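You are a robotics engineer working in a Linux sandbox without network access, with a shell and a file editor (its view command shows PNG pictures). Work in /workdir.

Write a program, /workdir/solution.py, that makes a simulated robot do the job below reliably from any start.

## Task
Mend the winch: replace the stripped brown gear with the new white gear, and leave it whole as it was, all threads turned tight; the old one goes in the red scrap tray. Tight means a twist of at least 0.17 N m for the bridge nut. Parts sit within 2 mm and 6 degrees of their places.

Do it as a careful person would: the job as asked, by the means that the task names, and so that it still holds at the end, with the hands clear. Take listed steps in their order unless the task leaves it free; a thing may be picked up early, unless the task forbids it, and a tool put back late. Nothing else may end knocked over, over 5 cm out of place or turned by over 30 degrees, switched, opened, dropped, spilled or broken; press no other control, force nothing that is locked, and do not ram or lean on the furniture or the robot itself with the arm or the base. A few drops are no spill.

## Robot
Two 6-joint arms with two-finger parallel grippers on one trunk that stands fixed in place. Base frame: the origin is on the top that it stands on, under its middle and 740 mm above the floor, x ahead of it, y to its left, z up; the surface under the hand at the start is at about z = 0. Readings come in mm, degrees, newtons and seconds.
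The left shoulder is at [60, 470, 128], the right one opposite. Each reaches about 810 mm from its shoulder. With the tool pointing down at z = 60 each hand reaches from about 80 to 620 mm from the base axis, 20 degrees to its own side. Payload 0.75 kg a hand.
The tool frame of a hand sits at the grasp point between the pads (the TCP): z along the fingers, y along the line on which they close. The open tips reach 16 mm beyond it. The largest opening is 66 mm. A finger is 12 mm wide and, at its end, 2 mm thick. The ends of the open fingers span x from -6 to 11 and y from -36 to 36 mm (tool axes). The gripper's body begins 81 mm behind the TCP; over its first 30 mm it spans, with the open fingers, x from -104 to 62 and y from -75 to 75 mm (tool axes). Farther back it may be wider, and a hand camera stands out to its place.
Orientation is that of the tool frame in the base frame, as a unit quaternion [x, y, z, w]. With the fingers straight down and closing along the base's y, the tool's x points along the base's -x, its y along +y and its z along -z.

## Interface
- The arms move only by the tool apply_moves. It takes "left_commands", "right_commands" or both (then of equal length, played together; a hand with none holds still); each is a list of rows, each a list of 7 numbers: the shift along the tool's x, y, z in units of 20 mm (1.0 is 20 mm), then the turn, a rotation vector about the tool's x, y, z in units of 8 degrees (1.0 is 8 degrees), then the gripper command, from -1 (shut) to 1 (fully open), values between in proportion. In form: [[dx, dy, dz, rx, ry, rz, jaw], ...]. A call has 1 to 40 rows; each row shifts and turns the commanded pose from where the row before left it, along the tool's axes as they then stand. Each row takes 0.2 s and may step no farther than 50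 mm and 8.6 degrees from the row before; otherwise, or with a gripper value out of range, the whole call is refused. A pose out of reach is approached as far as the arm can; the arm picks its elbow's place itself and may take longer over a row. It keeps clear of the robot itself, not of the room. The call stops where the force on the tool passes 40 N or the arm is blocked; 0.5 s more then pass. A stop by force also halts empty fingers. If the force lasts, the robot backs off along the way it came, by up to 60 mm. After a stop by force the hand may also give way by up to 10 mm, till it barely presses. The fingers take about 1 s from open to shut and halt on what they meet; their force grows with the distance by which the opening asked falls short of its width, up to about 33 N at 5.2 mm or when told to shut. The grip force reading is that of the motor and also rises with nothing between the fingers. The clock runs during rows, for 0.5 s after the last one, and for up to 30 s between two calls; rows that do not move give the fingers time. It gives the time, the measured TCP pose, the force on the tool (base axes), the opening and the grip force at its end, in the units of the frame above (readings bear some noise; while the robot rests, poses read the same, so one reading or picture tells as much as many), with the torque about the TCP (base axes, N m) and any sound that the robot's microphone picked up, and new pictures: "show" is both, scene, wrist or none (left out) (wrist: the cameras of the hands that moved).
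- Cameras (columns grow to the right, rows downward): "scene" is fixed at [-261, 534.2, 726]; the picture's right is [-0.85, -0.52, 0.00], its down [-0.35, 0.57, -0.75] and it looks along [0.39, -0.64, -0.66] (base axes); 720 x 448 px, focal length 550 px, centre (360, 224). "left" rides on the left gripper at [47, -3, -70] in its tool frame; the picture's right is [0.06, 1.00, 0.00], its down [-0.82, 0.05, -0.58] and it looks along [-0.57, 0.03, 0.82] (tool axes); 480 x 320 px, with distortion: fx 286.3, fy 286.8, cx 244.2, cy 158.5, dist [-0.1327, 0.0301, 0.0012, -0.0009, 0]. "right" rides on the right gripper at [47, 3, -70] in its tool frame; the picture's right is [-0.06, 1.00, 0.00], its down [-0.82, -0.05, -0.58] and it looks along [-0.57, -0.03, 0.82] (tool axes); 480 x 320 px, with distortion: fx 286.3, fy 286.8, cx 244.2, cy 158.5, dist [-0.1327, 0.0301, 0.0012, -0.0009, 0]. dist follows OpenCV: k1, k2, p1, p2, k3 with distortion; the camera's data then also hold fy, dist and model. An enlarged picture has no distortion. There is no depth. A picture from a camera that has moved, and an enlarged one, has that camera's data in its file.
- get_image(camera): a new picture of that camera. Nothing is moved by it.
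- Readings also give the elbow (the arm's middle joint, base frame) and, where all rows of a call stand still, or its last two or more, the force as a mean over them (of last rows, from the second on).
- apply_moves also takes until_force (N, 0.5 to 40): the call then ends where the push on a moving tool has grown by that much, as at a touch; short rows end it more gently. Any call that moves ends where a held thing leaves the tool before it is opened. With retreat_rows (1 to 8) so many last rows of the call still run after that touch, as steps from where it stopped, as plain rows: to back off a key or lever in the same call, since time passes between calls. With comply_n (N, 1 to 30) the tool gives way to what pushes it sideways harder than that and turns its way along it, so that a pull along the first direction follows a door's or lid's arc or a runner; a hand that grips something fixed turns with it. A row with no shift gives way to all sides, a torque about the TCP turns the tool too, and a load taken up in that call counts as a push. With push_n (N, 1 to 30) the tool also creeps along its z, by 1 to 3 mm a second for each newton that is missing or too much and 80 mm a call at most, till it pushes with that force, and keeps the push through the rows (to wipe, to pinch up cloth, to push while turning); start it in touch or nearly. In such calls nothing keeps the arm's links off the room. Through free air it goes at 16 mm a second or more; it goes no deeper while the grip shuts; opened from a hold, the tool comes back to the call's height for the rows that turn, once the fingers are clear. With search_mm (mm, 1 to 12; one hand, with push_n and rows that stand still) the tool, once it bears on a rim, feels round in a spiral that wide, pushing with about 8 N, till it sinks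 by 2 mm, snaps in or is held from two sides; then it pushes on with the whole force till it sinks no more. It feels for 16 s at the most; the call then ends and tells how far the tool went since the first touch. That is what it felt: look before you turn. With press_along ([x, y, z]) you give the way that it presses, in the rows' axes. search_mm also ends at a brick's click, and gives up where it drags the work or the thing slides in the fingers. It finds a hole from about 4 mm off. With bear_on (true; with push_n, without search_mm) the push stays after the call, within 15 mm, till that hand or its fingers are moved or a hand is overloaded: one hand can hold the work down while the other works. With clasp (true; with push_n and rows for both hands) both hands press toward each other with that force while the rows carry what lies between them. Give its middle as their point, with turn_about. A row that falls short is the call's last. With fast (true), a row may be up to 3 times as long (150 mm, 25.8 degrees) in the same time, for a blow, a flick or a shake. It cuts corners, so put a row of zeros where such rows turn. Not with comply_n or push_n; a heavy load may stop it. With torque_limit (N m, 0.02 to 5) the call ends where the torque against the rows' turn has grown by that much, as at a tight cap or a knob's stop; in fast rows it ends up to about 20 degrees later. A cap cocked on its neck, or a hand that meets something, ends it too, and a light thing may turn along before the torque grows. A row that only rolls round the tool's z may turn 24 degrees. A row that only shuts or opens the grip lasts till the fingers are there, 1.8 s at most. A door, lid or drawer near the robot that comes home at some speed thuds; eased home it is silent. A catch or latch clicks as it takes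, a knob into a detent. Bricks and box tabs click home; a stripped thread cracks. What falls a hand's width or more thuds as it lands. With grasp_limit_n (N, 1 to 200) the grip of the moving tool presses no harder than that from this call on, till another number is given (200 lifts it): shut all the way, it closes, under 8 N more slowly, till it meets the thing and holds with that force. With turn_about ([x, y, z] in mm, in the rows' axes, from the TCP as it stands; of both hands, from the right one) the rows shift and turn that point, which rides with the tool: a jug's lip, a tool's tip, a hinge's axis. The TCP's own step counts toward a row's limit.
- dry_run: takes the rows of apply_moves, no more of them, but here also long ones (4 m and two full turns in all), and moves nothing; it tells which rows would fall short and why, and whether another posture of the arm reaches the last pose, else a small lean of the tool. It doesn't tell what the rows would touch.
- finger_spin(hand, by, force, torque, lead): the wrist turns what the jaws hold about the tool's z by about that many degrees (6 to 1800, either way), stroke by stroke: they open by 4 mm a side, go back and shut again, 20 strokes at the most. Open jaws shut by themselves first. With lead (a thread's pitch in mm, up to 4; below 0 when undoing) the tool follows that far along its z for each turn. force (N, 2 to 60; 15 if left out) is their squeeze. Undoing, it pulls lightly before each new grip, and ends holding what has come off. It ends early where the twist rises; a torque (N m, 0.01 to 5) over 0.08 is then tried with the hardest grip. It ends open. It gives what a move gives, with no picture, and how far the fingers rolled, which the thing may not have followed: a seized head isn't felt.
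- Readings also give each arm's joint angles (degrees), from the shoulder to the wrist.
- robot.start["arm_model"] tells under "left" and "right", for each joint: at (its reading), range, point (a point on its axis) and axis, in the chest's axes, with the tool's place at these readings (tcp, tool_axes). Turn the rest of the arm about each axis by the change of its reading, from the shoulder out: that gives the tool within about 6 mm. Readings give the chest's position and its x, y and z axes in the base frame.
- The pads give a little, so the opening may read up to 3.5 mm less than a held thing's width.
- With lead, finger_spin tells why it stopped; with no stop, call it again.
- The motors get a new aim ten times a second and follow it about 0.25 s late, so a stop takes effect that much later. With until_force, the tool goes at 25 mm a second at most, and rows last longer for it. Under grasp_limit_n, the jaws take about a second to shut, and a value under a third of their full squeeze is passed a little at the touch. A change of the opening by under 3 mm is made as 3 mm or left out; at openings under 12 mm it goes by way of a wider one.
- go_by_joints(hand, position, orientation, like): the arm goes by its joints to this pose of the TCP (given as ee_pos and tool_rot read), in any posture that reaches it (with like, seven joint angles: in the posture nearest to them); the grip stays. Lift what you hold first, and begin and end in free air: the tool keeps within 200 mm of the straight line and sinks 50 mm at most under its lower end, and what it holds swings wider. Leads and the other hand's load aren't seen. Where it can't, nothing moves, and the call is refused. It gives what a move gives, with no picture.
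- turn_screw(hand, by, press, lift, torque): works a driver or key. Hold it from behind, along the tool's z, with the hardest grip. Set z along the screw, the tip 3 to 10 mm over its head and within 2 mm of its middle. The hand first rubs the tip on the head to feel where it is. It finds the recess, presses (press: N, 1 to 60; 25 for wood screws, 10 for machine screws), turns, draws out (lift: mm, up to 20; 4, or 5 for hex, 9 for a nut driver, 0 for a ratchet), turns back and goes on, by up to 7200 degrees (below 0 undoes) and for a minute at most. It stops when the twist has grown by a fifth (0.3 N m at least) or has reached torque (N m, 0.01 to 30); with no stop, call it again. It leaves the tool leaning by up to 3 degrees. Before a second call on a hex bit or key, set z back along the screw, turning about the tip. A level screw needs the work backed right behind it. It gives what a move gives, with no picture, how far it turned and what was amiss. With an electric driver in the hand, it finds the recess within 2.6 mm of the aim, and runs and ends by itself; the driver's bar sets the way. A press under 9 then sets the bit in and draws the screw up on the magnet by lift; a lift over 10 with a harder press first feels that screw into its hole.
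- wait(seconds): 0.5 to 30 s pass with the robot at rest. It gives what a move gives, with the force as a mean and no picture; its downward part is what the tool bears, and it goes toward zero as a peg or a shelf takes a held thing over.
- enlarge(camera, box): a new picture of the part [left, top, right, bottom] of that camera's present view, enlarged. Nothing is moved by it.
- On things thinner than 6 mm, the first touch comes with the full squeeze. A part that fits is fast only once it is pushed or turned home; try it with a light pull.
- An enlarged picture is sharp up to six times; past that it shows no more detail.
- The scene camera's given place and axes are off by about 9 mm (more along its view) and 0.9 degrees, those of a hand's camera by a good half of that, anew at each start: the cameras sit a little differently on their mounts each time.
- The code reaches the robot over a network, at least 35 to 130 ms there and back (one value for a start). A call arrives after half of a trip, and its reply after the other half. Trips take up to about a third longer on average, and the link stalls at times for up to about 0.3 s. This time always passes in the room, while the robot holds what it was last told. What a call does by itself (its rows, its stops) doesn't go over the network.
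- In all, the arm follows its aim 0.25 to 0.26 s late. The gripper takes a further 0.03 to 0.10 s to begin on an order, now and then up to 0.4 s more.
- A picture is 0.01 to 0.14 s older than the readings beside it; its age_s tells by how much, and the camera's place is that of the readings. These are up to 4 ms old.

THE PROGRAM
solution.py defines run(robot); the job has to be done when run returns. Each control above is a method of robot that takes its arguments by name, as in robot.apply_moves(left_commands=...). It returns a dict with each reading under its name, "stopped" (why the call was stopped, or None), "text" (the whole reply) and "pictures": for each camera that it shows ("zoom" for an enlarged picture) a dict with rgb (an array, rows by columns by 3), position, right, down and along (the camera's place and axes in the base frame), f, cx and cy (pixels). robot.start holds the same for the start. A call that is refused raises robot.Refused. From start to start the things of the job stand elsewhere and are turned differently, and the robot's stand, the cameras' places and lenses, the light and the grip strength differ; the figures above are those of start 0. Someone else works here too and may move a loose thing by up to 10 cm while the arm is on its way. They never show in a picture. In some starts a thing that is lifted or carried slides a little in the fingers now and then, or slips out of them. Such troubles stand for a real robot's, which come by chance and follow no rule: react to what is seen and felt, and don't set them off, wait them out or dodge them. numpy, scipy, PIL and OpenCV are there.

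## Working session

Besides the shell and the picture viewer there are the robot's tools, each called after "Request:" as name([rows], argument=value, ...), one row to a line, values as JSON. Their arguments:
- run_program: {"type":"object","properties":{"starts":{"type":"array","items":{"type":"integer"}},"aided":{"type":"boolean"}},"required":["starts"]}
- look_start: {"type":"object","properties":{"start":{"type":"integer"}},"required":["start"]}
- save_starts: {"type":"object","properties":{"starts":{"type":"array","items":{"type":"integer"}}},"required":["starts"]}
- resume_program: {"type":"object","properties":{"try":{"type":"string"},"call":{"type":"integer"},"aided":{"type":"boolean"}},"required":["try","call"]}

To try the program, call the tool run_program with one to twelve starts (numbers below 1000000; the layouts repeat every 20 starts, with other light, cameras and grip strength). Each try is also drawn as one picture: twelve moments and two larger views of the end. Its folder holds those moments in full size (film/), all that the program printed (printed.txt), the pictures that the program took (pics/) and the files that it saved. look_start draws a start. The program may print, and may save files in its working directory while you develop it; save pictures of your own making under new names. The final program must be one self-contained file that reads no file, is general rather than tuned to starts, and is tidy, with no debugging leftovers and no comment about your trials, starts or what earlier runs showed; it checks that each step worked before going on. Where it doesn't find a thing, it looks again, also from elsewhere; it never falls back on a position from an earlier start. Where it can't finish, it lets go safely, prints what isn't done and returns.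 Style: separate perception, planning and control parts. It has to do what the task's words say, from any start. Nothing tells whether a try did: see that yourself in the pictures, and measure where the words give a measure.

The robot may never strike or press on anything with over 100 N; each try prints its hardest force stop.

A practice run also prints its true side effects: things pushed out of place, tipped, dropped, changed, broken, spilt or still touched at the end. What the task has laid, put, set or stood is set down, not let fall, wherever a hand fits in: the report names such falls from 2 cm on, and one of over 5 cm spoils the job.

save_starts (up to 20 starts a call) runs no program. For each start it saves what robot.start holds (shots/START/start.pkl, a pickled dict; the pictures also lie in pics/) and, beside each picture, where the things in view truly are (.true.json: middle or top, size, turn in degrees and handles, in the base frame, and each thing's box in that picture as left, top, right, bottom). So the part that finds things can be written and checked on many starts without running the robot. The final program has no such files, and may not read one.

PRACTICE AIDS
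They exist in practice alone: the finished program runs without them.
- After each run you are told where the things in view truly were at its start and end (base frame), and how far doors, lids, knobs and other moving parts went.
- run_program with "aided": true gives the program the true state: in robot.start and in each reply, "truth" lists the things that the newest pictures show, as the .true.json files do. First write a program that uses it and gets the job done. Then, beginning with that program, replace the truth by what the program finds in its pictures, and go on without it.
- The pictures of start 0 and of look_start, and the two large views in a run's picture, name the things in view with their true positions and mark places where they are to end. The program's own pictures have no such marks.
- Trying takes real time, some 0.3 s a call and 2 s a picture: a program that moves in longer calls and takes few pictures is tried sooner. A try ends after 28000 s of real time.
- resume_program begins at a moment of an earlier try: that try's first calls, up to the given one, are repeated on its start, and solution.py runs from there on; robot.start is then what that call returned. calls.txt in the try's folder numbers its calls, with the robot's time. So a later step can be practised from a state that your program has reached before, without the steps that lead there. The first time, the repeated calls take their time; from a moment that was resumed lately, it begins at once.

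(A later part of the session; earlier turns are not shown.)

```bash
cd /workdir; cat src/30_vision* src/40_plan*
```

```text
# ============================================================================
# Perception: pictures, and the fitting of shapes to their edges
# ============================================================================

def camera_pose(data):
    axes = np.c_[data["right"], data["down"], data["along"]]
    return pose(data["position"], Rotation.from_matrix(axes).as_matrix())


class Picture:
    """A picture with its lens. Points are given in the camera's frame."""

    def __init__(self, data):
        self.rgb = np.asarray(data["rgb"]).astype(np.float32)
        self.smooth = cv2.GaussianBlur(self.rgb, (0, 0), 0.7)
        self.size = np.array(self.rgb.shape[1::-1])
        self.focal = np.array([data["f"], data.get("fy", data["f"])], float)
        self.centre = np.array([data["cx"], data["cy"]], float) - 0.5
        self.distortion = np.array(data.get("dist", np.zeros(5)), float)
        self.covered = np.zeros(self.rgb.shape[:2], np.uint8)

    def project(self, points):
        plane = points[..., :2] / np.maximum(points[..., 2:], 1.0)
        x, y = plane[..., 0], plane[..., 1]
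        k1, k2, p1, p2, k3 = self.distortion
        r2 = np.minimum(x * x + y * y, 2.0)
        gain = 1 + r2 * (k1 + r2 * (k2 + r2 * k3))
        bent = np.stack([x * gain + 2 * p1 * x * y + p2 * (r2 + 2 * x * x),
                         y * gain + p1 * (r2 + 2 * y * y) + 2 * p2 * x * y], -1)
        return bent * self.focal + self.centre

    def rays(self, pixels):
        pixels = np.asarray(pixels, float)
        rays = np.concatenate([(pixels - self.centre) / self.focal, np.ones_like(pixels[..., :1])], -1)
        if self.distortion.any():
            for _ in range(8):
                rays[..., :2] += (pixels - self.project(rays)) / self.focal
        return unit(rays)

    def shows(self, pixels, margin=2):
        """Which pixels lie in the picture and are not covered by the fingers."""
        inside = ((pixels >= margin) & (pixels <= self.size - 1 - margin)).all(-1)
        index = np.clip(np.rint(pixels), 0, self.size - 1).astype(int)
        return inside & (self.covered[index[..., 1], index[..., 0]] == 0)

    def cover(self, lumps):
        """Mark as covered what lies behind these convex lumps."""
        for lump in lumps:
            a, b = np.triu_indices(len(lump), 1)
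            points = (lump[a] + np.linspace(0, 1, 12)[:, None, None] * (lump[b] - lump[a])).reshape(-1, 3)
            points = points[(points[:, 2] > 8) & (np.linalg.norm(points[:, :2], axis=1) < 1.4 * points[:, 2])]
            if len(points) > 2:
                cv2.fillConvexPoly(self.covered, cv2.convexHull(np.rint(self.project(points)).astype(np.int32)), 1)
        self.covered = cv2.dilate(self.covered, np.ones((5, 5), np.uint8))

    def sample(self, pixels, image=None):
        """Values at a two-dimensional array of pixels."""
        image = self.smooth if image is None else image
        return cv2.remap(image, pixels.astype(np.float32), None, cv2.INTER_LINEAR, borderMode=cv2.BORDER_REPLICATE)


def cast(bodies, rays):
    """Distance to and colour of what each ray from the camera meets first.

    A body is a pair: its solids and its pose in the camera's frame.
    """
    depth = np.full(len(rays), np.inf)
    colour = np.tile(np.array(TABLE, float), (len(rays), 1))
    for solids, frame in bodies:
        eye, local = inverse(frame)[:3, 3], rays @ frame[:3, :3]
        for solid in solids:
            distance = solid.hit(eye, local)
            nearer = distance < depth
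            if nearer.any():
                depth[nearer], colour[nearer] = distance[nearer], solid.colour
    return depth, colour


class Outline:
    """The edge points of a body that a picture should show, with the colour step across each."""

    def __init__(self, picture, solids, frame, others=()):
        eye = inverse(frame)[:3, 3]
        pieces = [(p, t, np.full(len(p), i)) for i, solid in enumerate(solids) for p, t in solid.edges(eye)]
        points, along, owner = (np.concatenate(part) for part in zip(*pieces))
        seen = carry(frame, points)
        pixels = picture.project(seen)
        tangent = picture.project(carry(frame, points + 0.2 * along)) - pixels
        normal = unit(tangent)[:, ::-1] * [1, -1]
        bodies = [(solids, frame), *others]
        distance = np.linalg.norm(seen, axis=1)
        keep = (seen[:, 2] > 20) & picture.shows(pixels) & (cast(bodies, unit(seen))[0] > distance - 0.3)
        keep &= np.linalg.norm(tangent, axis=1) * distance > 0.05 * picture.focal[0]
        aside = normal * (0.7 * picture.focal[0] / distance)[:, None]
        before, after = (cast(bodies, picture.rays(pixels + side * aside))[1] for side in (-1, 1))
        self.points, self.pixels, self.normal, self.owner = points[keep], pixels[keep], normal[keep], owner[keep]
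        self.step = np.log((after[keep] + 15) / (before[keep] + 15))
        self.scale = picture.focal[0] / np.median(distance)

    def response(self, gradient):
        """How well relative colour gradients (point, place, channel) agree with the expected steps."""
        step_light = self.step.mean(1)
        step_hue = self.step - step_light[:, None]
        size = np.linalg.norm(step_hue, axis=1)
        light = gradient.mean(-1)
        hue = np.einsum("npc,nc->np", gradient, unit(step_hue))
        signed = light * np.sign(step_light)[:, None]
        light = np.where((np.abs(step_light) > 0.9)[:, None], np.maximum(signed, 0), np.abs(light))
        trust = np.clip(size / 0.4, 0, 1)[:, None]
        return np.maximum(0, 1.5 * trust * hue + (1 - 0.6 * trust) * light)

    def profiles(self, picture, reach):
        """Edge response along each point's normal, at whole pixels from -reach to reach."""
        offsets = np.arange(-reach - 1, reach + 2)
        line = self.pixels[:, None] + offsets[None, :, None] * self.normal[:, None]
        tangent = self.normal[:, None, ::-1] * [1, -1]
        colours = sum(picture.sample(line + k * tangent) for k in (-1.2, 0, 1.2)) / 3
        level = cv2.blur(colours, (7, 1), borderType=cv2.BORDER_REPLICATE)[:, 1:-1] + 20
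        response = self.response((colours[:, 2:] - colours[:, :-2]) / level)
        return response * picture.shows(line[:, 1:-1], 1)


def edge_peaks(response, count=4):
    """Places (in pixels from the middle) and strengths of the best few maxima of each profile."""
    left, middle, right = response[:, :-2], response[:, 1:-1], response[:, 2:]
    peaks = np.where((middle >= left) & (middle > right) & (left > 0) & (right > 0), middle, 0)
    order = np.argsort(-peaks, axis=1)[:, :count]
    left, middle, right, peaks = (np.take_along_axis(a, order, 1) for a in (left, middle, right, peaks))
    fine = 0.5 * (right - left) / np.maximum(2 * middle - left - right, 1e-6)
    return order + 1 - response.shape[1] // 2 + np.clip(fine, -0.5, 0.5), peaks


class Fit:
    """The pose of a body that best explains a picture's edges.

    The guess may be wrong by a shift and a turn in the axes of pivot, with the spreads in sigma.
    support is the share of the expected edge points that were found; covariance is the doubt that is left.
    """

    def __init__(self, picture, solids, guess, pivot, sigma, others=(), search=True):
        self.picture, self.solids, self.guess, self.pivot, self.others = picture, solids, guess, pivot, others
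        self.sigma = np.array(sigma, float)
        self.twist, self.covariance = np.zeros(6), np.diag(self.sigma ** 2)
        self.support, self.count = 0.0, 0
        for breadth in (1.0, 0.35) if search else ():
            self.search(breadth)
        for widths in ((2.5, 1.8, 1.3), (1.5, 1.0, 0.8, 0.7)):
            self.refine(widths)

    def moved(self, twist):
        return self.pivot @ twisted(np.eye(4), twist) @ inverse(self.pivot) @ self.guess

    @property
    def frame(self):
        return self.moved(self.twist)

    @property
    def evidence(self):
        """By how many the edge points that were found outnumber those that were not."""
        return self.count * (2 * self.support - 1)

    def linearise(self):
        """The outline at the present pose, and how far each part of a twist moves its points."""
        self.outline = outline = Outline(self.picture, self.solids, self.frame, self.others)
        self.count = len(outline.points)
        moves = [self.picture.project(carry(self.moved(self.twist + 0.05 * e), outline.points)) - outline.pixels
                 for e in np.eye(6)]
        return outline, np.einsum("kni,ni->nk", np.array(moves), outline.normal) / 0.05

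    def search(self, breadth):
        """Move to the best of many random twists, narrowing in on it."""
        outline, slope = self.linearise()
        if self.count < 12:
            return
        spread = breadth * self.sigma
        reach = int(np.clip(2.6 * np.percentile(np.linalg.norm(slope * spread, axis=1), 80), 5, 70))
        response = outline.profiles(self.picture, reach)
        response = (response / (response + 0.12)).astype(np.float32)
        rows = np.arange(self.count)[::max(1, self.count // 220)]
        random = np.random.default_rng(0)
        best = np.zeros((1, 6))
        for share in (1.0, 0.5, 0.3, 0.15, 0.08):
            blur = max(0.7, 0.1 * share * reach)
            table = cv2.GaussianBlur(cv2.dilate(response, np.ones((1, 2 * int(blur / 2) + 1))), (0, 1), blur)
            trials = best[random.integers(len(best), size=2500)] + random.normal(size=(2500, 6)) * spread * share
            trials[:len(best)] = best
            place = np.clip(np.rint(trials @ slope[rows].T).astype(int) + reach, 0, 2 * reach)
            score = table[rows, place].mean(1) - 0.003 * (((trials + self.twist) / self.sigma) ** 2).sum(1)
            best = trials[np.argsort(-score)[:max(1, int(60 * share))]]
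        self.twist = self.twist + best[0]

    def refine(self, widths):
        """Least squares on the nearest strong edges, with a window that narrows."""
        outline, slope = self.linearise()
        if self.count < 12:
            self.support = 0.0
            return
        places, strengths = edge_peaks(outline.profiles(self.picture, 7))
        strengths = strengths ** 2 / (strengths ** 2 + 0.07 ** 2)
        change, rows = np.zeros(6), np.arange(self.count)
        for width in np.repeat(widths, 2):
            misfit = places - (slope @ change)[:, None]
            merit = strengths * np.exp(-0.5 * (misfit / width) ** 2)
            choice = merit.argmax(1)
            weight = merit[rows, choice]
            information = (slope.T * weight) @ slope + np.diag(self.sigma ** -2.0)
            pull = slope.T @ (weight * misfit[rows, choice]) - (self.twist + change) / self.sigma ** 2
            change = change + np.linalg.solve(information, pull)
        self.twist = self.twist + change
        self.covariance = np.linalg.inv(information)
        self.weight, self.misfit = weight, misfit[rows, choice]
        self.support = float(np.mean(weight > 0.15))



# ============================================================================
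# Perception: the table from above, and things on it by their colour and size
# ============================================================================

CELL = 3.0
CELLS = np.stack(np.meshgrid(np.arange(-130, 630, CELL), np.arange(-620, 620, CELL), indexing="ij"), -1)


def cell_values(grid, points):
    """The values of a grid under these points."""
    index = np.clip(np.rint((points[..., :2] - CELLS[0, 0]) / CELL).astype(int), 0, np.array(grid.shape) - 1)
    return grid[index[..., 0], index[..., 1]]


def gap_to(points, frame, length, breadth):
    """How far points lie outside a rectangle that is long in the frame's y, or a disc if length is 0."""
    local = np.abs((points[..., :2] - frame[:2, 3]) @ turn(EZ * yaw_of(frame))[:2, :2])
    if not length:
        return np.linalg.norm(local, axis=-1) - breadth / 2
    outside = local - [breadth / 2, length / 2]
    return np.linalg.norm(np.maximum(outside, 0), axis=-1) + np.minimum(outside.max(-1), 0)


def gaps_from(mask):
    """The distance of each cell from the marked cells; it is below 0 inside them."""
    outside, inside = (cv2.distanceTransform(m.astype(np.uint8), cv2.DIST_L2, 5) for m in (~mask, mask))
    return CELL * (np.minimum(outside, 300) - inside)


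def opened(grid, size):
    """The grid without the peaks or marks that are narrower than size."""
    disc = cv2.getStructuringElement(cv2.MORPH_ELLIPSE, (int(size / CELL),) * 2)
    return cv2.morphologyEx(np.float32(grid), cv2.MORPH_OPEN, disc).astype(grid.dtype)


def colour_logs(picture):
    """For each pixel the logarithms of red over green, of blue over green, and of its brightness."""
    logs = np.log(cv2.GaussianBlur(picture.rgb, (0, 0), 1.0) + 12)
    return np.dstack([logs[..., 0] - logs[..., 1], logs[..., 2] - logs[..., 1], logs.mean(2)])


def table_tone(pictures):
    """The colour that the table has for a camera."""
    logs = np.concatenate([colour_logs(picture)[picture.covered == 0] for picture in pictures])
    red, blue, light = logs.T
    tan = logs[(light > 4.5) & (np.abs(red - 0.08) < 0.12) & (blue > -0.4) & (blue < -0.05)]
    tan = tan if len(tan) > 0.05 * len(logs) else logs
    return np.array([np.median(tan[:, 0]), np.percentile(tan[:, 1], 35), np.median(tan[:, 2])])


def colour_classes(picture, table):
    red, blue, light = np.moveaxis(colour_logs(picture) - table, -1, 0)
    red, blue = (hue / np.clip(-table[1] / 0.18, 0.7, 1.2) for hue in (red, blue))
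    neutral = (np.abs(red + 0.04) < 0.11) & (blue > 0.06) & (blue < 0.25)
    return {"table": (np.abs(red) < 0.07) & (np.abs(blue + 0.01) < 0.07) & (light > -1.3),
            "red": (red > 0.3) & (blue > -0.25), "green": (red < -0.2) & (blue < 0.1),
            "yellow": blue < -0.35, "blue": (blue > 0.22) & (red < -0.08),
            "brown": (red > 0.04) & (red < 0.3) & (blue < -0.06) & (blue > -0.35),
            "grey": neutral, "white": neutral & (light > -0.9), "black": (neutral & (light < -0.45)) | (light < -1.5)}


class View:
    """A picture of a hand's camera, with the readings that go with it."""

    def __init__(self, arm):
        self.arm, self.picture, self.reading, self.jacobian = arm, arm.picture(), arm.reading, arm.jacobian
        self.held = [(arm.held.solids, arm.mount @ arm.held.in_hand)] if arm.held else []
        self.classes = None

    @property
    def tool(self):
        return twisted(self.reading, self.arm.error.twist(self.reading, self.jacobian))

    @property
    def lens(self):
        """The change from the base's frame to the camera's."""
        return self.arm.mount @ inverse(self.tool)

    def shown(self, tone, pixels):
        """How much of a class of colour a two-dimensional array of pixels shows."""
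        self.classes = self.classes or colour_classes(self.picture, self.arm.table_tone)
        return self.picture.sample(pixels, self.classes[tone].astype(np.float32))

    def plan(self, tone, height):
        """Which cells show that colour at that height, and which cells are seen at all."""
        points = carry(self.lens, np.dstack([CELLS, np.zeros(CELLS.shape[:2]) + height]))
        pixels = self.picture.project(points)
        seen = self.picture.shows(pixels) & (np.linalg.norm(points[..., :2], axis=-1) < 1.3 * points[..., 2])
        if self.held:
            seen[seen] = np.isinf(cast(self.held, unit(points[seen]))[0])
        return self.shown(tone, pixels) * seen, seen.astype(np.float32)


def shapes_in(view, tone, length, breadth, height, allowed=True, count=3):
    """The likeliest places of a disc or rectangle of one colour: pairs of a score up to 1 and a frame on the table."""
    values, seen = view.plan(tone, height)
    around = -1.2 * values - 0.3 * (seen - values - view.plan("table", height)[0])
    reach = int(np.hypot(length, breadth) / 2 / CELL) + 6
    offsets = CELL * (np.stack(np.mgrid[:2 * reach + 1, :2 * reach + 1], -1) - reach)
    yaws, scores = np.arange(0, 180, 5) if length else [0], []
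    for yaw in yaws:
        gap, score = gap_to(offsets, upright((0, 0, 0), yaw), length, breadth), 0
        for grid, zone in ((values, gap < 0), (around, (gap > 4) & (gap < 14))):
            total, share = (cv2.filter2D(g, -1, np.float32(zone / zone.sum()), borderType=cv2.BORDER_CONSTANT)
                            for g in (grid, seen))
            score = score + total / (0.8 * share + 0.2)
        scores.append(score)
    best, found = np.max(scores, 0) * allowed, []
    for _ in range(count):
        cell = np.unravel_index(best.argmax(), best.shape)
        if best[cell] < 0.15:
            break
        found.append((float(best[cell]), upright([*CELLS[cell], 0], yaws[np.argmax([s[cell] for s in scores])])))
        best = best * (np.linalg.norm(CELLS - CELLS[cell], axis=-1) > max(breadth, 0.2 * length))
    return found


class Patch:
    """The rays of a view round a part, and whether each shows its colour. Known things hide it or may look alike."""

    def __init__(self, view, part, frame, margin, known):
        lens, self.part = view.lens, part
        radius, step = max(part.length, part.breadth) / 2 + margin, max(part.breadth, part.length / 4) / 16
        offsets = np.mgrid[-radius:radius:step, -radius:radius:step, :1].reshape(3, -1).T
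        points = carry(lens @ frame, part.middle) + offsets[np.linalg.norm(offsets, axis=1) < radius]
        pixels = view.picture.project(points)
        seen = view.picture.shows(pixels) & (np.linalg.norm(points[:, :2], axis=1) < 1.3 * points[:, 2])
        rays, shown = unit(points[seen]), view.shown(part.tone, pixels[None])[0, seen]
        self.depth, colour = cast([(solids, lens @ place) for solids, place in known], rays)
        alike = np.isfinite(self.depth) & (np.log(colour / part.solids[0].colour).std(1) < 0.12)
        self.eye, self.rays = inverse(lens)[:3, 3], rays @ lens[:3, :3]
        self.wanted, self.unwanted = shown * ~alike, 1 - shown

    def areas(self, frames):
        """For each frame, the area that the part's shape and its colour have in common, and that they cover."""
        turns = frames[:, :3, :3]
        eyes, rays = (self.eye - frames[:, None, :3, 3]) @ turns, self.rays @ turns
        hit = np.any([solid.hit(eyes, rays) < self.depth for solid in self.part.solids], 0)
        return np.array([hit @ self.wanted, self.wanted.sum() + hit @ self.unwanted + 5])


def overlap(patches, frames):
    """How well the part's shape covers its colour at each of these frames, up to 1."""
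    common, covered = sum(patch.areas(frames) for patch in patches)
    return common / covered


def best_overlap(patches, frame, shift, swing):
    """Search round a frame, by that spread of shifts and turns, for the best overlap. Gives both."""
    random, middle, best = np.random.default_rng(0), pose(patches[0].part.middle), frame[None]
    for share in 0.8 ** np.arange(16 if swing else 8):
        trials = best[random.integers(len(best), size=300 if swing else 100)] @ middle
        spread = share * random.uniform(0.3, 1, (len(trials), 1))
        trials[:, :3, 3] += random.normal(size=(len(trials), 3)) * shift * spread
        turns = turn(random.normal(size=(len(trials), 3)) * swing * share ** 0.5 * spread)
        trials[:, :3, :3] = turns @ trials[:, :3, :3]
        trials = np.concatenate([best, trials @ inverse(middle)])
        scores = overlap(patches, trials)
        moved = np.linalg.norm((trials - frame)[:, :3] @ middle[:, 3] / shift, axis=1)
        order = np.argsort(0.01 * moved ** 2 - scores)
        best = trials[order[:int(4 + 26 * share)]]
    return float(scores[order[0]]), best[0]
```

```bash
cd /workdir; cat src/50_world* src/60_planning*
```

```text
# ============================================================================
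# Perception: where the winch, the tray and the parts are
# ============================================================================

class World:
    """What is believed about the things on the table."""

    SEEN, FOUND, SURE = 0.68, 0.78, 1.0

    def __init__(self, shoulders):
        self.winch, self.tray, self.fixed, self.parts = None, None, frame_solids(), make_parts()
        self.off_robot = np.linalg.norm(CELLS, axis=-1) > 60
        for shoulder in shoulders:
            self.off_robot &= np.linalg.norm(CELLS - shoulder[:2], axis=-1) > 105
        self.in_reach = np.min([np.linalg.norm(CELLS - shoulder[:2], axis=-1) for shoulder in shoulders], 0) < 580
        self.bare = np.zeros(CELLS.shape[:2], bool)
        self.tall_gap = np.full(CELLS.shape[:2], 300.0)
        for part in self.parts.values():
            part.fitted = part.name != "white gear"

    def seat(self, part):
        return self.winch @ part.seat

    def winch_solids(self, without=None):
        """The winch as it stands, in its own frame."""
        return self.fixed + [Placed(solid, part.seat if self.winch is None else inverse(self.winch) @ part.frame)
                             for part in self.parts.values() if part.fitted and part is not without
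                             for solid in part.solids]

    def base_gap(self, points):
        return gap_to(points, self.winch @ BASE_MIDDLE, BASE[0] + 20, BASE[1])

    def bodies(self, without):
        """The solids and the frame of each other thing that is known."""
        loose = [part for part in self.parts.values() if part is not without and not part.fitted]
        return [(self.winch_solids(without), self.winch), (tray_solids(), self.tray),
                *((part.solids, part.frame) for part in loose if part.frame is not None)]

    def relief(self, without):
        """How high the other things that are known stand over each cell."""
        heights = np.zeros(CELLS.shape[:2], np.float32)
        for solids, frame in self.bodies(without):
            near = np.linalg.norm(CELLS - frame[:2, 3], axis=-1) < 130
            eyes = carry(inverse(frame), np.insert(CELLS[near], 2, 200, axis=1))
            depth = np.min([solid.hit(eyes, -frame[2, :3]) for solid in solids], 0)
            heights[near] = np.maximum(heights[near], 200 - depth)
        return heights

    def calibrate(self, arm):
        """Find from the fingers how the camera sits on the hand."""
        picture = arm.picture()
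        picture.covered[:] = 0
        fit = Fit(picture, fingers(arm.opening), arm.mount, arm.mount @ pose(TIP), [6, 6, 6, 0.4, 0.4, 0.4])
        if fit.support > 0.75:
            arm.mount, arm.calibrated = fit.frame, True

    def find_winch(self, views):
        """Place the winch by all the views that show it, and let them teach the arms."""
        sightings = []
        for view in views:
            guesses = [view.lens @ frame @ upright((0, 0, 0), yaw) @ inverse(BASE_MIDDLE)
                       for _, frame in shapes_in(view, "blue", *BASE, 30, count=1) for yaw in (0, 180)]
            fits = [Fit(view.picture, self.winch_solids(), guess, guess, [7, 9, 5, 2.5, 2.5, 4]) for guess in guesses]
            fit = max(fits, key=lambda fit: fit.support, default=None)
            if fit and fit.support > 0.72 and fit.count > 330:
                sightings.append((view, fit, inverse(view.lens) @ fit.frame))
        if not sightings:
            return False
        likeliest = max(sightings, key=lambda sighting: sighting[1].support * sighting[1].count)[2]
        sightings = [(view, fit, inverse(fit.frame) @ view.arm.mount) for view, fit, frame in sightings
                     if np.linalg.norm(twist_between(frame, likeliest) / [130, 130, 90, 30, 30, 30]) < 1]

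        def misfit(place):
            winch = upright([*place[:2], 0], place[2])
            return np.concatenate([twist_between(view.reading, winch @ tool) / [8, 8, 8, 3, 3, 4]
                                   for view, _, tool in sightings])

        place = least_squares(misfit, [*likeliest[:2, 3], yaw_of(likeliest)]).x
        self.winch = upright([*place[:2], 0], place[2])
        for view, fit, tool in sightings:
            view.arm.error.learn(view.reading, view.jacobian, self.winch @ tool, np.diag([2, 2, 2, 0.5, 0.5, 0.3]) ** 2)
        for part in self.parts.values():
            part.frame = self.seat(part) if part.fitted else None
        for view in views:
            if view not in [sighting[0] for sighting in sightings]:
                self.sight_winch(view, 0.72)
        return True

    def map_table(self, views):
        """Mark what is bare table, and what is large enough to be tall."""
        bare, seen = (sum(grids) for grids in zip(*(view.plan("table", 0) for view in views)))
        taken = opened(bare < np.maximum(0.6, 0.3 * seen), 9)
        self.bare = ~taken & self.off_robot
        taken &= (seen > 0) & (self.base_gap(CELLS) > 25) & (gap_to(CELLS, self.tray, *TRAY) > 25)
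        _, labels, sizes, _ = cv2.connectedComponentsWithStats(np.uint8(taken & (np.linalg.norm(CELLS, axis=-1) > 120)))
        large = (labels > 0) & (sizes[labels, cv2.CC_STAT_AREA] * CELL ** 2 > 9000)
        self.tall_gap = gaps_from(opened(~opened(~large, 105), 45))

    def find_tray(self, views):
        """Place the tray by the view that shows it best."""
        found = [shape for view in views for shape in shapes_in(view, "red", *TRAY, 20, count=1)]
        score, frame = max(found, key=lambda shape: shape[0], default=(0, None))
        if score > 0.55:
            self.tray = frame
        return score > 0.55

    def sight_winch(self, view, support=0.58):
        """Correct the belief about the tool's pose by the winch."""
        arm, lens = view.arm, view.lens
        sigma = np.maximum(arm.error.spread(view.reading, view.jacobian), [2.5, 2.5, 2.5, 0.8, 0.8, 0.8])
        fit = Fit(view.picture, self.winch_solids(), lens @ self.winch, lens @ pose(view.tool[:3, 3]), sigma, view.held)
        if fit.support < support or fit.count < 40:
            return False
        arm.error.learn(view.reading, view.jacobian, self.winch @ inverse(fit.frame) @ arm.mount, fit.covariance)
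        return True

    def sight_held(self, view):
        """Correct the belief about how the part lies in the fingers; only plain evidence shows that it has slid."""
        arm, part = view.arm, view.arm.held
        winch = [(self.winch_solids(), view.lens @ self.winch)]
        fit, slid = (Fit(view.picture, part.solids, arm.mount @ part.gripped, arm.mount @ pose(TIP), sigma, winch)
                     for sigma in ([0.8, 0.3, 0.8, 0.3, 0.3, 0.5], [3, 0.5, 3, 1, 6, 1]))
        if slid.support > 0.6 and slid.evidence > fit.evidence + 0.24 * fit.count:
            fit, part.gripped = slid, inverse(arm.mount) @ slid.frame
        if fit.support > 0.5:
            part.in_hand = inverse(arm.mount) @ fit.frame
            view.held = [(part.solids, fit.frame)]
        return fit.support > 0.5

    def fit_part(self, view, part, frame, sigma):
        """Fit a part near this frame. Gives a merit, from its edges and its colour, and the better frame."""
        lens, known = view.lens, self.bodies(part)
        others = [(solids, lens @ place) for solids, place in known]
        guesses = [lens @ frame @ upright((0, 0, 0), yaw) for yaw in ((0, 180) if part.length else (0,))]
        fits = [Fit(view.picture, part.solids, guess, guess, sigma, others) for guess in guesses]
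        fit = fits[-1] if fits[-1].evidence > fits[0].evidence + 6 else fits[0]
        frame = inverse(lens) @ fit.frame
        colour = overlap([Patch(view, part, frame, 12, known)], frame[None])[0]
        return fit.support * min(1.0, fit.count / 30) + 0.4 * min(colour, 0.8), frame

    def height_on_pins(self, view, part):
        """How high a part is seen over its seat, or None if it is not seen there."""
        merit, frame = self.fit_part(view, part, shifted(self.seat(part), 3 * EZ), [0.6, 0.6, 4, 0.7, 0.7, 0.5])
        return max(frame[2, 3] - part.seat[2, 3], 0) if merit > self.SEEN else None

    def fit_fallen(self, views, part, frame, shift, swing):
        """Fit a part that may lie any way up to its colour, then to its edges. Gives a merit and the better frame."""
        known = self.bodies(part)
        patches = [Patch(view, part, frame, 2.5 * max(shift), known) for view in views]
        score, frame = best_overlap(patches, frame, np.array(shift), swing)
        merits = [score + 0.15]
        for view in views:
            merit, better = self.fit_part(view, part, frame, [1.5, 1.5, 1.5, 3, 3, 3])
            if merit > self.SEEN and overlap(patches, better[None])[0] > score - 0.06:
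                merits, frame = merits + [merit - 0.1], better
        return max(merits), frame

    def sight_loose(self, view, part):
        """Correct the belief about a loose part. Tells whether it is seen near where it was."""
        before = part.frame
        if part.standing:
            merit, frame = self.fit_part(view, part, before, [3, 3, 2, 0.7, 0.7, 1.5])
        else:
            merit, frame = self.fit_fallen([view], part, before, [4, 4, 2], 0)
        if merit < self.SEEN:
            merit, frame = self.find_standing(view, part, before)
            if merit < self.FOUND:
                return False
        part.frame = frame
        return apart(before, frame) < 20

    def likely_places(self, views, part):
        """Where the part's colour and size show: pairs of a score and a frame, the best first."""
        allowed = self.off_robot & self.in_reach & (self.tall_gap > 0)
        ground = opened(self.relief(part), 21)
        for other in self.parts.values():
            if other is not part and other.frame is not None and other.tone == part.tone:
                allowed &= gap_to(CELLS, other.frame, other.length, other.breadth) > 0
        if part.tone == "red":
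            allowed &= gap_to(CELLS, self.tray, *TRAY) > 0
        found = [shape for view in views
                 for shape in shapes_in(view, part.tone, part.length, part.breadth, ground + 8, allowed)]
        found.sort(key=lambda shape: -shape[0])
        places = []
        while found:
            frame = found[0][1]
            alike = [apart(other, frame) < 25 for _, other in found]
            scores = [score for (score, _), same in zip(found, alike) if same][:3]
            places.append((sum(scores) / min(3, len(views)), shifted(frame, cell_values(ground, frame[:3, 3]) * EZ)))
            found = [shape for shape, same in zip(found, alike) if not same]
        return sorted(places, key=lambda place: -place[0])

    def find_standing(self, view, part, place):
        """Look at a place and all over a picture for a part that stands upright. Gives a merit and a frame."""
        guesses = [part.footing(place), *(frame for _, frame in self.likely_places([view], part))]
        fits = [self.fit_part(view, part, guess, [4, 9 if part.length else 4, 3, 1, 1, 3]) for guess in guesses]
        return max(fits, key=lambda fit: fit[0])

    def coloured_spots(self, view, part):
        """The likely places at which no known thing explains the part's colour."""
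        known = self.bodies(part)
        return [frame for _, frame in self.likely_places([view], part)
                if Patch(view, part, frame, 0, known).wanted.sum() > 40]

    def find_fallen(self, views, part, spot):
        """Look in several views for a part that lies any way up near a spot. Gives a merit and a frame."""
        swing = 12 if part.length else 90
        merit, frame = self.fit_fallen(views, part, shifted(spot, part.height / 4 * EZ), [12, 12, 12], swing)
        return merit, frame


# ============================================================================
# Planning: which arm, which way round, and where to put things
# ============================================================================

CRUISE, HIGH, MAST_GAP = 148.0, 320.0, 150.0
ROLLS, PITCHES = (-30.0, 30.0), (-45.0, 35.0)


class Setback(Exception):
    """A step did not work, and may be tried again."""


def arms_for(arms, *frames):
    """The arms that can carry something over all these places, the one that stretches least first."""
    def stretch(arm, position):
        return arm.stretch(fingers_down(above(position, CRUISE), arm.heading(position)))

    stretches = {arm: max(stretch(arm, frame[:3, 3]) for frame in frames) for arm in arms}
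    return sorted((arm for arm in arms if stretches[arm] < arm.STRETCH), key=stretches.get)


def lookout(arm, aside=400, ahead=230):
    """A pose high over the arm's own side, from which its camera looks across the table."""
    side = np.sign(arm.kinematics.shoulder[1])
    return fingers_down((ahead, side * aside, HIGH), -90 * side)


def route(arm, target):
    """Poses that lead up, over all that stands on the table and round the mast, and down to target."""
    tool = arm.tool
    start, end = (above(frame[:3, 3], max(frame[2, 3], CRUISE)) for frame in (tool, target))
    first, last = (np.r_[arm.roll_at(frame), angles_of(frame)[1:]] for frame in (tool, target))
    least = min(MAST_GAP, np.linalg.norm(start[:2]), np.linalg.norm(end[:2]))
    poses = [shifted(tool, start - tool[:3, 3])]
    for share in (0.25, 0.5, 0.75):
        point = start + share * (end - start)
        point[:2] *= max(1.0, least / np.linalg.norm(point[:2]))
        poses.append(fingers_down(point, *(first + share * (last - first) + [arm.heading(point), 0, 0])))
    return poses + [shifted(target, end - target[:3, 3]), target]


class Grasp:
    """A way to take hold of a part: along its axis if slant is 0, or else across its breadth.

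    yaw is the way that the camera looks, and along shifts the fingers on a long part.
    """

    def __init__(self, part, yaw, slant=0.0, along=0.0):
        self.part, self.width = part, part.breadth if slant else part.width
        axis = part.frame[:3, 2]
        lean = turn(unit(np.cross(EZ, axis)) * tilt_of(part.frame) * (not part.standing))
        self.axes = pose(rotation=lean) @ fingers_down((0, 0, 0), yaw, 0, slant)
        self.point = part.middle if slant else np.array([0, along, part.tips])
        self.reach = TIP[2] - 5 * bool(slant)
        self.depth = 8 + (part.breadth / 2 + 5 if slant else part.height - part.tips)

    def tool(self, back=0.0):
        """The tool's pose, that far back along the fingers."""
        return shifted(self.axes, carry(self.part.frame, self.point)) @ pose((0, 0, -self.reach - back))


class Planner:
    """Chooses how one arm handles one part, clear of all else that is known."""

    def __init__(self, world, arm, part):
        self.world, self.arm, self.part, self.relief = world, arm, part, world.relief(part)
        self.heights = cv2.GaussianBlur(cv2.dilate(self.relief, np.ones((3, 3))), (0, 0), 0.8)
        self.heights = np.maximum(self.heights, 3.5 * (25 - world.tall_gap))

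    def awkwardness(self, tool, width):
        """A cost for a pose of the open hand: how deep it goes into things or the mast, and the arm's strain."""
        points = carry(tool, hand_points(min(width + 22, self.arm.OPEN)))
        clash = (cell_values(self.heights, points) - points[:, 2]).max()
        mast = 22 - np.linalg.norm(points[:, :2], axis=1).min()
        return max(clash, 0) + 2 * max(mast, 0) + self.arm.strain(tool)

    def yaws(self, frame, on_pins=False):
        """The ways that the camera may look at the part: along the bridge or the row of pins, or else any way."""
        if self.part.length or (on_pins and not self.part.threaded):
            return yaw_of(frame) + np.array([90, -90])
        return self.arm.heading(frame[:3, 3]) + np.arange(-165, 181, 15)

    def grasp(self, goal=None):
        """The best way to take hold of the part, which is to go to goal."""
        part, options = self.part, []
        slants = [0] if part.standing or part.length else np.arange(-170, 180, 10)
        alongs = [0, -30, 30] if part.length and not part.fitted else [0]
        for yaw, slant, along in itertools.product(self.yaws(part.frame, part.fitted), slants, alongs):
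            grasp = Grasp(part, yaw, slant, along)
            tool = grasp.tool()
            lean = angles_of(tool)[1:]
            if np.array_equal(lean, np.clip(lean, *np.transpose([ROLLS, PITCHES]))):
                cost = self.awkwardness(tool, grasp.width) + 0.1 * (np.abs(lean).sum() + abs(along))
                cost += 15 * bool(slant) + 0.5 * abs(slant - np.clip(slant, *PITCHES))
                if part.length and goal is not None:
                    cost += 0.3 * self.arm.strain(goal @ inverse(part.frame) @ tool)
                options.append((cost, grasp))
        cost, grasp = min(options, key=lambda option: option[0], default=(np.inf, None))
        if cost > self.arm.TOO_HARD:
            raise Setback(f"the hand cannot get at the {part.name}")
        return grasp

    def stroke(self):
        """The lowest and highest yaw between which the hand can turn a nut."""
        place = carry(self.world.seat(self.part), (0, 0, self.part.tips + TIP[2]))
        yaws = self.arm.heading(place) + np.arange(-160, 161, 10)
        costs = np.array([self.awkwardness(fingers_down(place, yaw), self.part.width) for yaw in yaws])
        for steps in (24, 20, 16, 12, 8):
            worst = np.array([costs[first:first + steps + 1].max() for first in range(len(yaws) - steps)])
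            if worst.min() < costs.min() + 6:
                break
        return yaws[worst.argmin()], yaws[worst.argmin() + steps]

    def vantage(self, frame, yaws, aside=0):
        """A pose with one of these yaws from which the hand's camera has a good view of a place."""
        options = [(fingers_down(above(frame[:3, 3], CRUISE + rise), yaw) @ pose((back, aside, 0)), cost)
                   for yaw in yaws for back, rise, cost in ((40, 0, 0), (0, 0, 8), (0, 80, 16))]
        return min(options, key=lambda option: self.awkwardness(option[0], 0) + option[1])[0]

    def holding(self, place, yaw):
        """The tool's pose that holds the part on this place, as upright as the hand can hold it."""
        part = self.part
        own_yaw, roll, pitch = angles_of(place @ inverse(part.in_hand))
        tool = fingers_down((0, 0, 0), own_yaw if part.length else yaw, np.clip(roll, *ROLLS), np.clip(pitch, *PITCHES))
        return shifted(tool, place[:3, 3] - part.footing(tool @ part.in_hand)[:3, 3])

    def best_yaw(self, place, on_pins=False):
        """The best way round to hold the part on this place, and its cost."""
        options = [(self.awkwardness(self.holding(place, yaw), self.part.width), yaw)
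                   for yaw in self.yaws(place, on_pins)]
        return min(options)[::-1]

    def resting_place(self, arms, near):
        """A free place on the table for the part that is held, in reach of all these arms.

        Unless the part is to change hands, it leaves free the strip in the middle where that can be done.
        """
        world, part, options = self.world, self.part, []
        gap = gaps_from(~world.bare | (self.relief > 0))
        spans = [np.linalg.norm(CELLS - arm.kinematics.shoulder[:2], axis=-1) for arm in arms]
        shortfalls = [(1, np.max(spans, 0) - 430), (10, 240 - np.min(spans, 0)), (10, 20 - CELLS[..., 0]),
                      (10, MAST_GAP - np.linalg.norm(CELLS, axis=-1)), (5, 140 - world.tall_gap),
                      (6 * (part.tips < 20), 125 - gap_to(CELLS, world.winch, 200, 0))]
        cost = sum(weight * np.maximum(shortfall, 0) for weight, shortfall in shortfalls)
        cost += np.linalg.norm(CELLS - near[:2, 3], axis=-1) + 0.7 * np.max(spans, 0)
        for swing in range(-90, 91, 30) if part.length else [0]:
            yaw = yaw_of(world.winch) + swing
            spine = np.linspace(-0.5, 0.5, 11)[:, None] * part.length * turn(EZ * yaw)[:2, 1]
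            room = np.min([cell_values(gap, CELLS + offset) for offset in spine], 0) - part.breadth / 2
            strip = 50 + part.breadth / 2 + abs(spine[0, 1]) - np.abs(CELLS[..., 1])
            total = cost + 6 * np.maximum(38 - room, 0) + 3 * np.maximum(strip, 0) * (len(arms) == 1) + abs(swing)
            total[(room < 12) | (np.max(spans, 0) > 540)] = np.inf
            for _ in range(2 if part.length else 6):
                cell = np.unravel_index(total.argmin(), total.shape)
                place = upright([*CELLS[cell], 0], yaw)
                if len(arms_for(arms, place)) == len(arms):
                    options.append((total[cell] + 10 * self.best_yaw(place)[1], place))
                total[np.linalg.norm(CELLS - CELLS[cell], axis=-1) < 25] = np.inf
        total, place = min(options, key=lambda option: option[0], default=(np.inf, None))
        if total == np.inf:
            raise Setback(f"there is no room for the {part.name}")
        return place
```

```bash
cd /workdir; cat src/70_arm*
```

```text
# ============================================================================
# Control: one arm, from its joints to moves of its tool
# ============================================================================

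def damped_solve(jacobian, twist):
    """The change of the joints that gives the tool this twist."""
    weights = np.array([1, 1, 1, 3, 3, 3])
    jacobian = jacobian * weights[:, None]
    return np.linalg.solve(jacobian.T @ jacobian + 0.01 * np.eye(6), jacobian.T @ (twist * weights))


def spaced(start, aims):
    """The poses, with more in between wherever a step would be too long for one row."""
    result = []
    for aim in aims:
        twist = twist_between(start, aim)
        count = int(max(np.linalg.norm(twist[:3]) / 48, np.linalg.norm(twist[3:]) / 8.3)) + 1
        result += [twisted(start, twist * (k + 1) / count) for k in range(count)]
        start = aim
    return result


class Kinematics:
    """Forward and inverse kinematics of an arm, in the poses that its motors read."""

    JOINTS = [0, 1, 3, 4, 5, 6]

    def __init__(self, model, chest):
        self.rest = np.array(model["at"])[self.JOINTS]
        self.limits = np.array(model["range"])[self.JOINTS]
        self.points = np.array(model["point"])[self.JOINTS] + chest
        self.axes = unit(np.array(model["axis"])[self.JOINTS])
        self.tool = pose(model["tcp"] + chest, Rotation.from_matrix(np.transpose(model["tool_axes"])).as_matrix())
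        self.shoulder, self.sense = self.points[1], np.sign(self.axes[0, 2])

    def forward(self, joints):
        """The tool's pose, and the twist that one degree of each joint gives it."""
        chain, points, axes = np.eye(4), [], []
        for point, axis, rotation in zip(self.points, self.axes, turn(self.axes * (joints - self.rest)[:, None])):
            points.append(carry(chain, point))
            axes.append(chain[:3, :3] @ axis)
            chain = chain @ pose(point - rotation @ point, rotation)
        tool = chain @ self.tool
        return tool, np.hstack([np.radians(np.cross(axes, tool[:3, 3] - np.array(points))), axes]).T

    def solve(self, target, joints):
        """Joint angles near the given ones that bring the tool nearest to target, and the miss in mm."""
        for _ in range(25):
            tool, jacobian = self.forward(joints)
            miss = twist_between(tool, target)
            if np.linalg.norm(miss) < 0.05:
                break
            step = damped_solve(jacobian, miss)
            joints = np.clip(joints + step * min(1, 20 / np.abs(step).max()), *self.limits.T)
        return joints, float(np.linalg.norm(miss))

    def stretch(self, reading):
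        wrist = carry(reading @ inverse(self.tool), self.points[4])
        return float(np.linalg.norm(wrist - self.shoulder))


class ReadingError:
    """Learns the twist from the tool's pose as read to its true pose, as a Gaussian process.

    It is the sum of joint offsets, a twist that is fixed in the room, one that is fixed in the tool,
    and local parts that fade over a distance.
    """

    JOINTS = np.array([1.2, 0.7, 0.7, 0.7, 0.7, 0.7])
    ROOM = np.diag([10, 10, 7, 2.5, 2.5, 4])
    TOOL = np.array([0.8, 0.8, 0.5, 0.4, 0.4, 0.1])
    LOCAL = ((200, np.diag([1.5, 1.5, 1.5, 0.4, 0.4, 0.4]) ** 2), (30, np.diag([0.5, 0.5, 0.5, 0.1, 0.1, 0.15]) ** 2))
    FLOOR = np.diag([0.2, 0.2, 0.25, 0.2, 0.2, 0.1]) ** 2

    def __init__(self):
        self.readings, self.bases = np.zeros((0, 4, 4)), np.zeros((0, 6, 18))
        self.twists, self.weights, self.gram = np.zeros(0), np.zeros(0), np.zeros((0, 0))

    def basis(self, reading, jacobian):
        return np.hstack([jacobian * self.JOINTS, self.ROOM, np.kron(np.eye(2), reading[:3, :3]) * self.TOOL])

    def kernel(self, reading, jacobian):
        """The covariance of the twist at this reading with those that were seen, and with itself."""
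        basis = self.basis(reading, jacobian)
        change = np.concatenate([self.readings, [reading]]) - reading
        gaps = np.hypot(np.linalg.norm(change[:, :3, 3], axis=1), 50 * np.linalg.norm(change[:, :3, :3], axis=(1, 2)))
        blocks = basis @ np.concatenate([self.bases, [basis]]).transpose(0, 2, 1)
        for length, size in self.LOCAL:
            blocks = blocks + np.exp(-gaps / length)[:, None, None] * size
        return blocks[:-1].transpose(1, 0, 2).reshape(6, -1), blocks[-1]

    def twist(self, reading, jacobian):
        return self.kernel(reading, jacobian)[0] @ self.weights

    def spread(self, reading, jacobian):
        across, own = self.kernel(reading, jacobian)
        return np.sqrt(np.diag(own - across @ np.linalg.solve(self.gram, across.T)))

    def learn(self, reading, jacobian, tool, covariance):
        across, own = self.kernel(reading, jacobian)
        self.gram = np.block([[self.gram, across.T], [across, own + 2 * covariance + self.FLOOR]])
        self.readings = np.concatenate([self.readings, [reading]])
        self.bases = np.concatenate([self.bases, [self.basis(reading, jacobian)]])
        self.twists = np.r_[self.twists, twist_between(reading, tool)]
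        self.weights = np.linalg.solve(self.gram, self.twists)


class Lag:
    """Learns the twist from the command to the reading, as a Kalman filter.

    Its state: a twist of the command that is fixed in the room, the sag of shoulder and elbow under their load,
    the friction by which each joint trails its command, and joint offsets that fade with the way gone.
    lead tells for each joint which way it last went, from -1 to 1.
    """

    FRICTION, LOAD_FRICTION = np.array([0.29, 0, 0.39, 0.11, 0.11, 0.27]), np.array([0, 0.088, 0, 0, 0, 0])
    OFFSET = np.array([0.1, 0.2, 0.25, 0.15, 0.2, 0.15])

    def __init__(self):
        self.state = np.r_[np.zeros(6), -0.15, -0.11, np.ones(6), np.zeros(6)]
        self.covariance = np.diag(np.r_[np.zeros(6), 0.02, 0.04, np.full(6, 0.15), self.OFFSET] ** 2)
        self.place = np.eye(4)

    def band(self, jacobian):
        return self.FRICTION + self.LOAD_FRICTION * np.abs(jacobian[2])

    def basis(self, reading, jacobian, lead):
        room = np.eye(6)
        room[:3, 3:] = np.radians(np.cross(np.eye(3), reading[:3, 3])).T
        gone = np.linalg.norm(twist_between(self.place, reading) / [200, 200, 200, 120, 120, 120])
        fading = np.r_[np.ones(14), np.full(6, np.exp(-gone - 0.01))]
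        sag, friction = (jacobian * jacobian[2])[:, 1:3], -jacobian * lead * self.band(jacobian)
        return np.hstack([room, sag, friction, jacobian]), fading

    def twist(self, reading, jacobian, lead):
        basis, fading = self.basis(reading, jacobian, lead)
        return basis @ (fading * self.state)

    def learn(self, reading, jacobian, lead, twist, doubt):
        """doubt tells for each joint how far it may have stuck, as a share of its friction."""
        basis, fading = self.basis(reading, jacobian, lead)
        state, covariance = fading * self.state, np.outer(fading, fading) * self.covariance
        covariance[14:, 14:] += np.diag((1 - fading[14:] ** 2) * self.OFFSET ** 2)
        noise = jacobian * (0.04 + doubt * self.band(jacobian))
        gain = np.linalg.solve(basis @ covariance @ basis.T + noise @ noise.T + 1e-3 * np.eye(6), basis @ covariance).T
        self.state, self.covariance = state + gain @ (twist - basis @ state), covariance - gain @ basis @ covariance
        self.place = reading

    def anchor(self, reading, jacobian, lead):
        """The command is not known, and is counted from this reading from now on."""
        self.covariance[:6], self.covariance[:, :6] = 0, 0
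        self.covariance[:6, :6] = np.diag([100, 100, 100, 10, 10, 10]) ** 2
        self.learn(reading, jacobian, lead, np.zeros(6), 1.0)


class Arm:
    """One arm. Targets and the tool's pose are true poses, as far as they are known."""

    OPEN, RUN_UP, STRETCH, TOO_HARD = 66.0, 1.0, 592.0, 100.0

    def __init__(self, robot, side):
        self.robot, self.side = robot, side
        self.kinematics = Kinematics(robot.start["arm_model"][side], np.array(robot.start["chest position"]))
        self.error, self.lag = ReadingError(), Lag()
        self.held, self.held_width, self.table_tone, self.calibrated = None, 0.0, None, False
        self.take(robot.start)
        self.aim, self.jaw, self.lead = self.reading, 1.0, np.zeros(6)
        self.lag.anchor(self.reading, self.jacobian, self.lead)
        self.mount = inverse(camera_pose(robot.start["pictures"][side])) @ self.reading

    def take(self, reply):
        """Keep the readings of a reply."""
        name = self.side + "_"
        self.reply, self.stopped = reply, reply.get("stopped")
        self.reading = pose(reply[name + "ee_pos"], Rotation.from_quat(reply[name + "tool_rot"]).as_matrix())
        self.joints = np.array(reply[name + "joint angles"])[Kinematics.JOINTS]
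        self.jacobian = self.kinematics.forward(self.joints)[1]
        self.force, self.moment = np.array(reply[name + "force"]), np.array(reply[name + "moment"])
        self.opening = reply[name + "gripper_width"]

    @property
    def tool(self):
        return twisted(self.reading, self.error.twist(self.reading, self.jacobian))

    def heading(self, position):
        """The direction from the shoulder to a place."""
        offset = position - self.kinematics.shoulder
        return float(np.degrees(np.arctan2(offset[1], offset[0])))

    def roll_at(self, tool):
        """How far the wrist is turned from its middle with the tool at this pose."""
        return wrapped(angles_of(tool)[0] - self.heading(tool[:3, 3]))

    def posture(self, target):
        """The reading at which the tool is truly at target, the joint angles there, and by how much they miss it."""
        reading, joints = target, self.joints.copy()
        joints[[0, 3, 5]] = self.kinematics.sense * np.array([self.heading(target[:3, 3]), 0, -self.roll_at(target)])
        for _ in range(2):
            joints, miss = self.kinematics.solve(reading, joints)
            reading = twisted(target, -self.error.twist(reading, self.kinematics.forward(joints)[1]))
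        return reading, joints, miss

    def stretch(self, target):
        """The distance from shoulder to wrist with the tool at target."""
        return self.kinematics.stretch(self.posture(target)[0])

    def strain(self, target):
        """A cost for a pose of the tool: the wrist far round or straight, the arm stretched, a joint near its end."""
        reading, joints, miss = self.posture(target)
        margin = np.abs(self.kinematics.limits - joints[:, None]).min()
        cost = 0.03 * abs(joints[5]) + max(self.kinematics.stretch(reading) - 580, 0) + 3 * max(25 - joints[4], 0)
        return cost + 5 * max(10 - margin, 0) + 5 * self.TOO_HARD * (miss > 3)

    def send(self, aims, rest=1, **options):
        """Command these poses, one a row. Tells whether the arm got to the end."""
        rows = []
        for aim in aims:
            change, self.aim = inverse(self.aim) @ aim, aim
            rows.append([*map(float, change[:3, 3] / 20), *map(float, turn_of(change[:3, :3]) / 8), self.jaw])
        rows += [[0.0] * 6 + [self.jaw]] * rest
        arrived = True
        while rows and arrived:
            batch, rows = rows[:40], rows[40:]
            wanted = {key: value for key, value in options.items() if key != "show" or not rows}
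            self.take(self.robot.apply_moves(**{self.side + "_commands": batch}, **wanted))
            arrived = not self.stopped and "out of reach" not in self.reply["text"]
        if not arrived:
            self.aim = self.reading
            self.lag.anchor(self.reading, self.jacobian, self.lead)
        if self.held and (self.opening < self.held_width - 7 or "left the tool" in self.reply["text"]):
            part, self.held = self.held, None
            foot = self.tool @ part.in_hand
            part.frame = upright(above(foot[:3, 3], 0), yaw_of(foot))
            raise Setback(f"the {part.name} slipped out of the fingers")
        return arrived

    def follow(self, legs, free=True, **options):
        """Go along straight legs, each a reading and the mm a row. Free moves teach the lag."""
        here, joints, aims, run = self.reading, self.joints, [], np.zeros(6)
        for goal, step in legs:
            twist = twist_between(here, goal)
            count = int(max(np.linalg.norm(twist[:3]) / step, np.linalg.norm(twist[3:]) / min(6, step))) + 1
            for _ in range(count):
                here = twisted(here, twist / count)
                jacobian = self.kinematics.forward(joints)[1]
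                change = damped_solve(jacobian, twist / count)
                joints, run = joints + change, np.where(run * change > 0, run, 0) + change
                self.lead = np.clip(0.7 * self.lead + change / 0.08, -1, 1)
                aims.append(twisted(here, -self.lag.twist(here, jacobian, self.lead)))
        arrived = self.send(spaced(self.aim, aims), **options)
        if arrived and free:
            doubt = np.where(np.abs(run) < 0.6, 0.8, 0.15 if step < 10 else 0.5)
            self.lag.learn(self.reading, self.jacobian, self.lead, twist_between(self.aim, self.reading), doubt)
        return arrived

    def glide(self, *targets, step=35, **options):
        return self.follow([(self.posture(target)[0], step) for target in targets], **options)

    def settle(self, target, **options):
        """Come down on target with a run-up in every joint, as small steps would stick and jump."""
        reading, joints, _ = self.posture(target)
        jacobian = self.kinematics.forward(joints)[1]
        rise = damped_solve(jacobian, np.r_[8 * EZ, np.zeros(3)])
        run_up = np.where(rise < -0.1, -1, 1) * np.maximum(np.abs(rise), self.RUN_UP)
        return self.follow([(twisted(reading, jacobian @ run_up), 30), (reading, 6)], **options)

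    def set_jaws(self, opening, **options):
        self.jaw = float(np.clip(2 * opening / self.OPEN - 1, -1, 1))
        self.send([], rest=2, **options)

    def roll(self, angle, rise=0.0, step=22.0, **options):
        """Turn the wrist alone, counterclockwise as seen from above. Gives how far it went."""
        shares, before = np.linspace(0, 1, int(abs(angle) / step) + 2)[1:], self.joints[5]
        self.send([self.aim @ upright((0, 0, -rise * share), -angle * share) for share in shares], **options)
        return self.kinematics.sense * (before - self.joints[5])

    def picture(self):
        """The present picture of the hand's camera."""
        data = (self.reply.get("pictures") or {}).get(self.side)
        if data is None:
            data = self.robot.get_image(camera=self.side)["pictures"][self.side]
        picture = Picture(data)
        picture.cover([carry(self.mount, lump) for lump in finger_bulk(self.opening)])
        return picture
```

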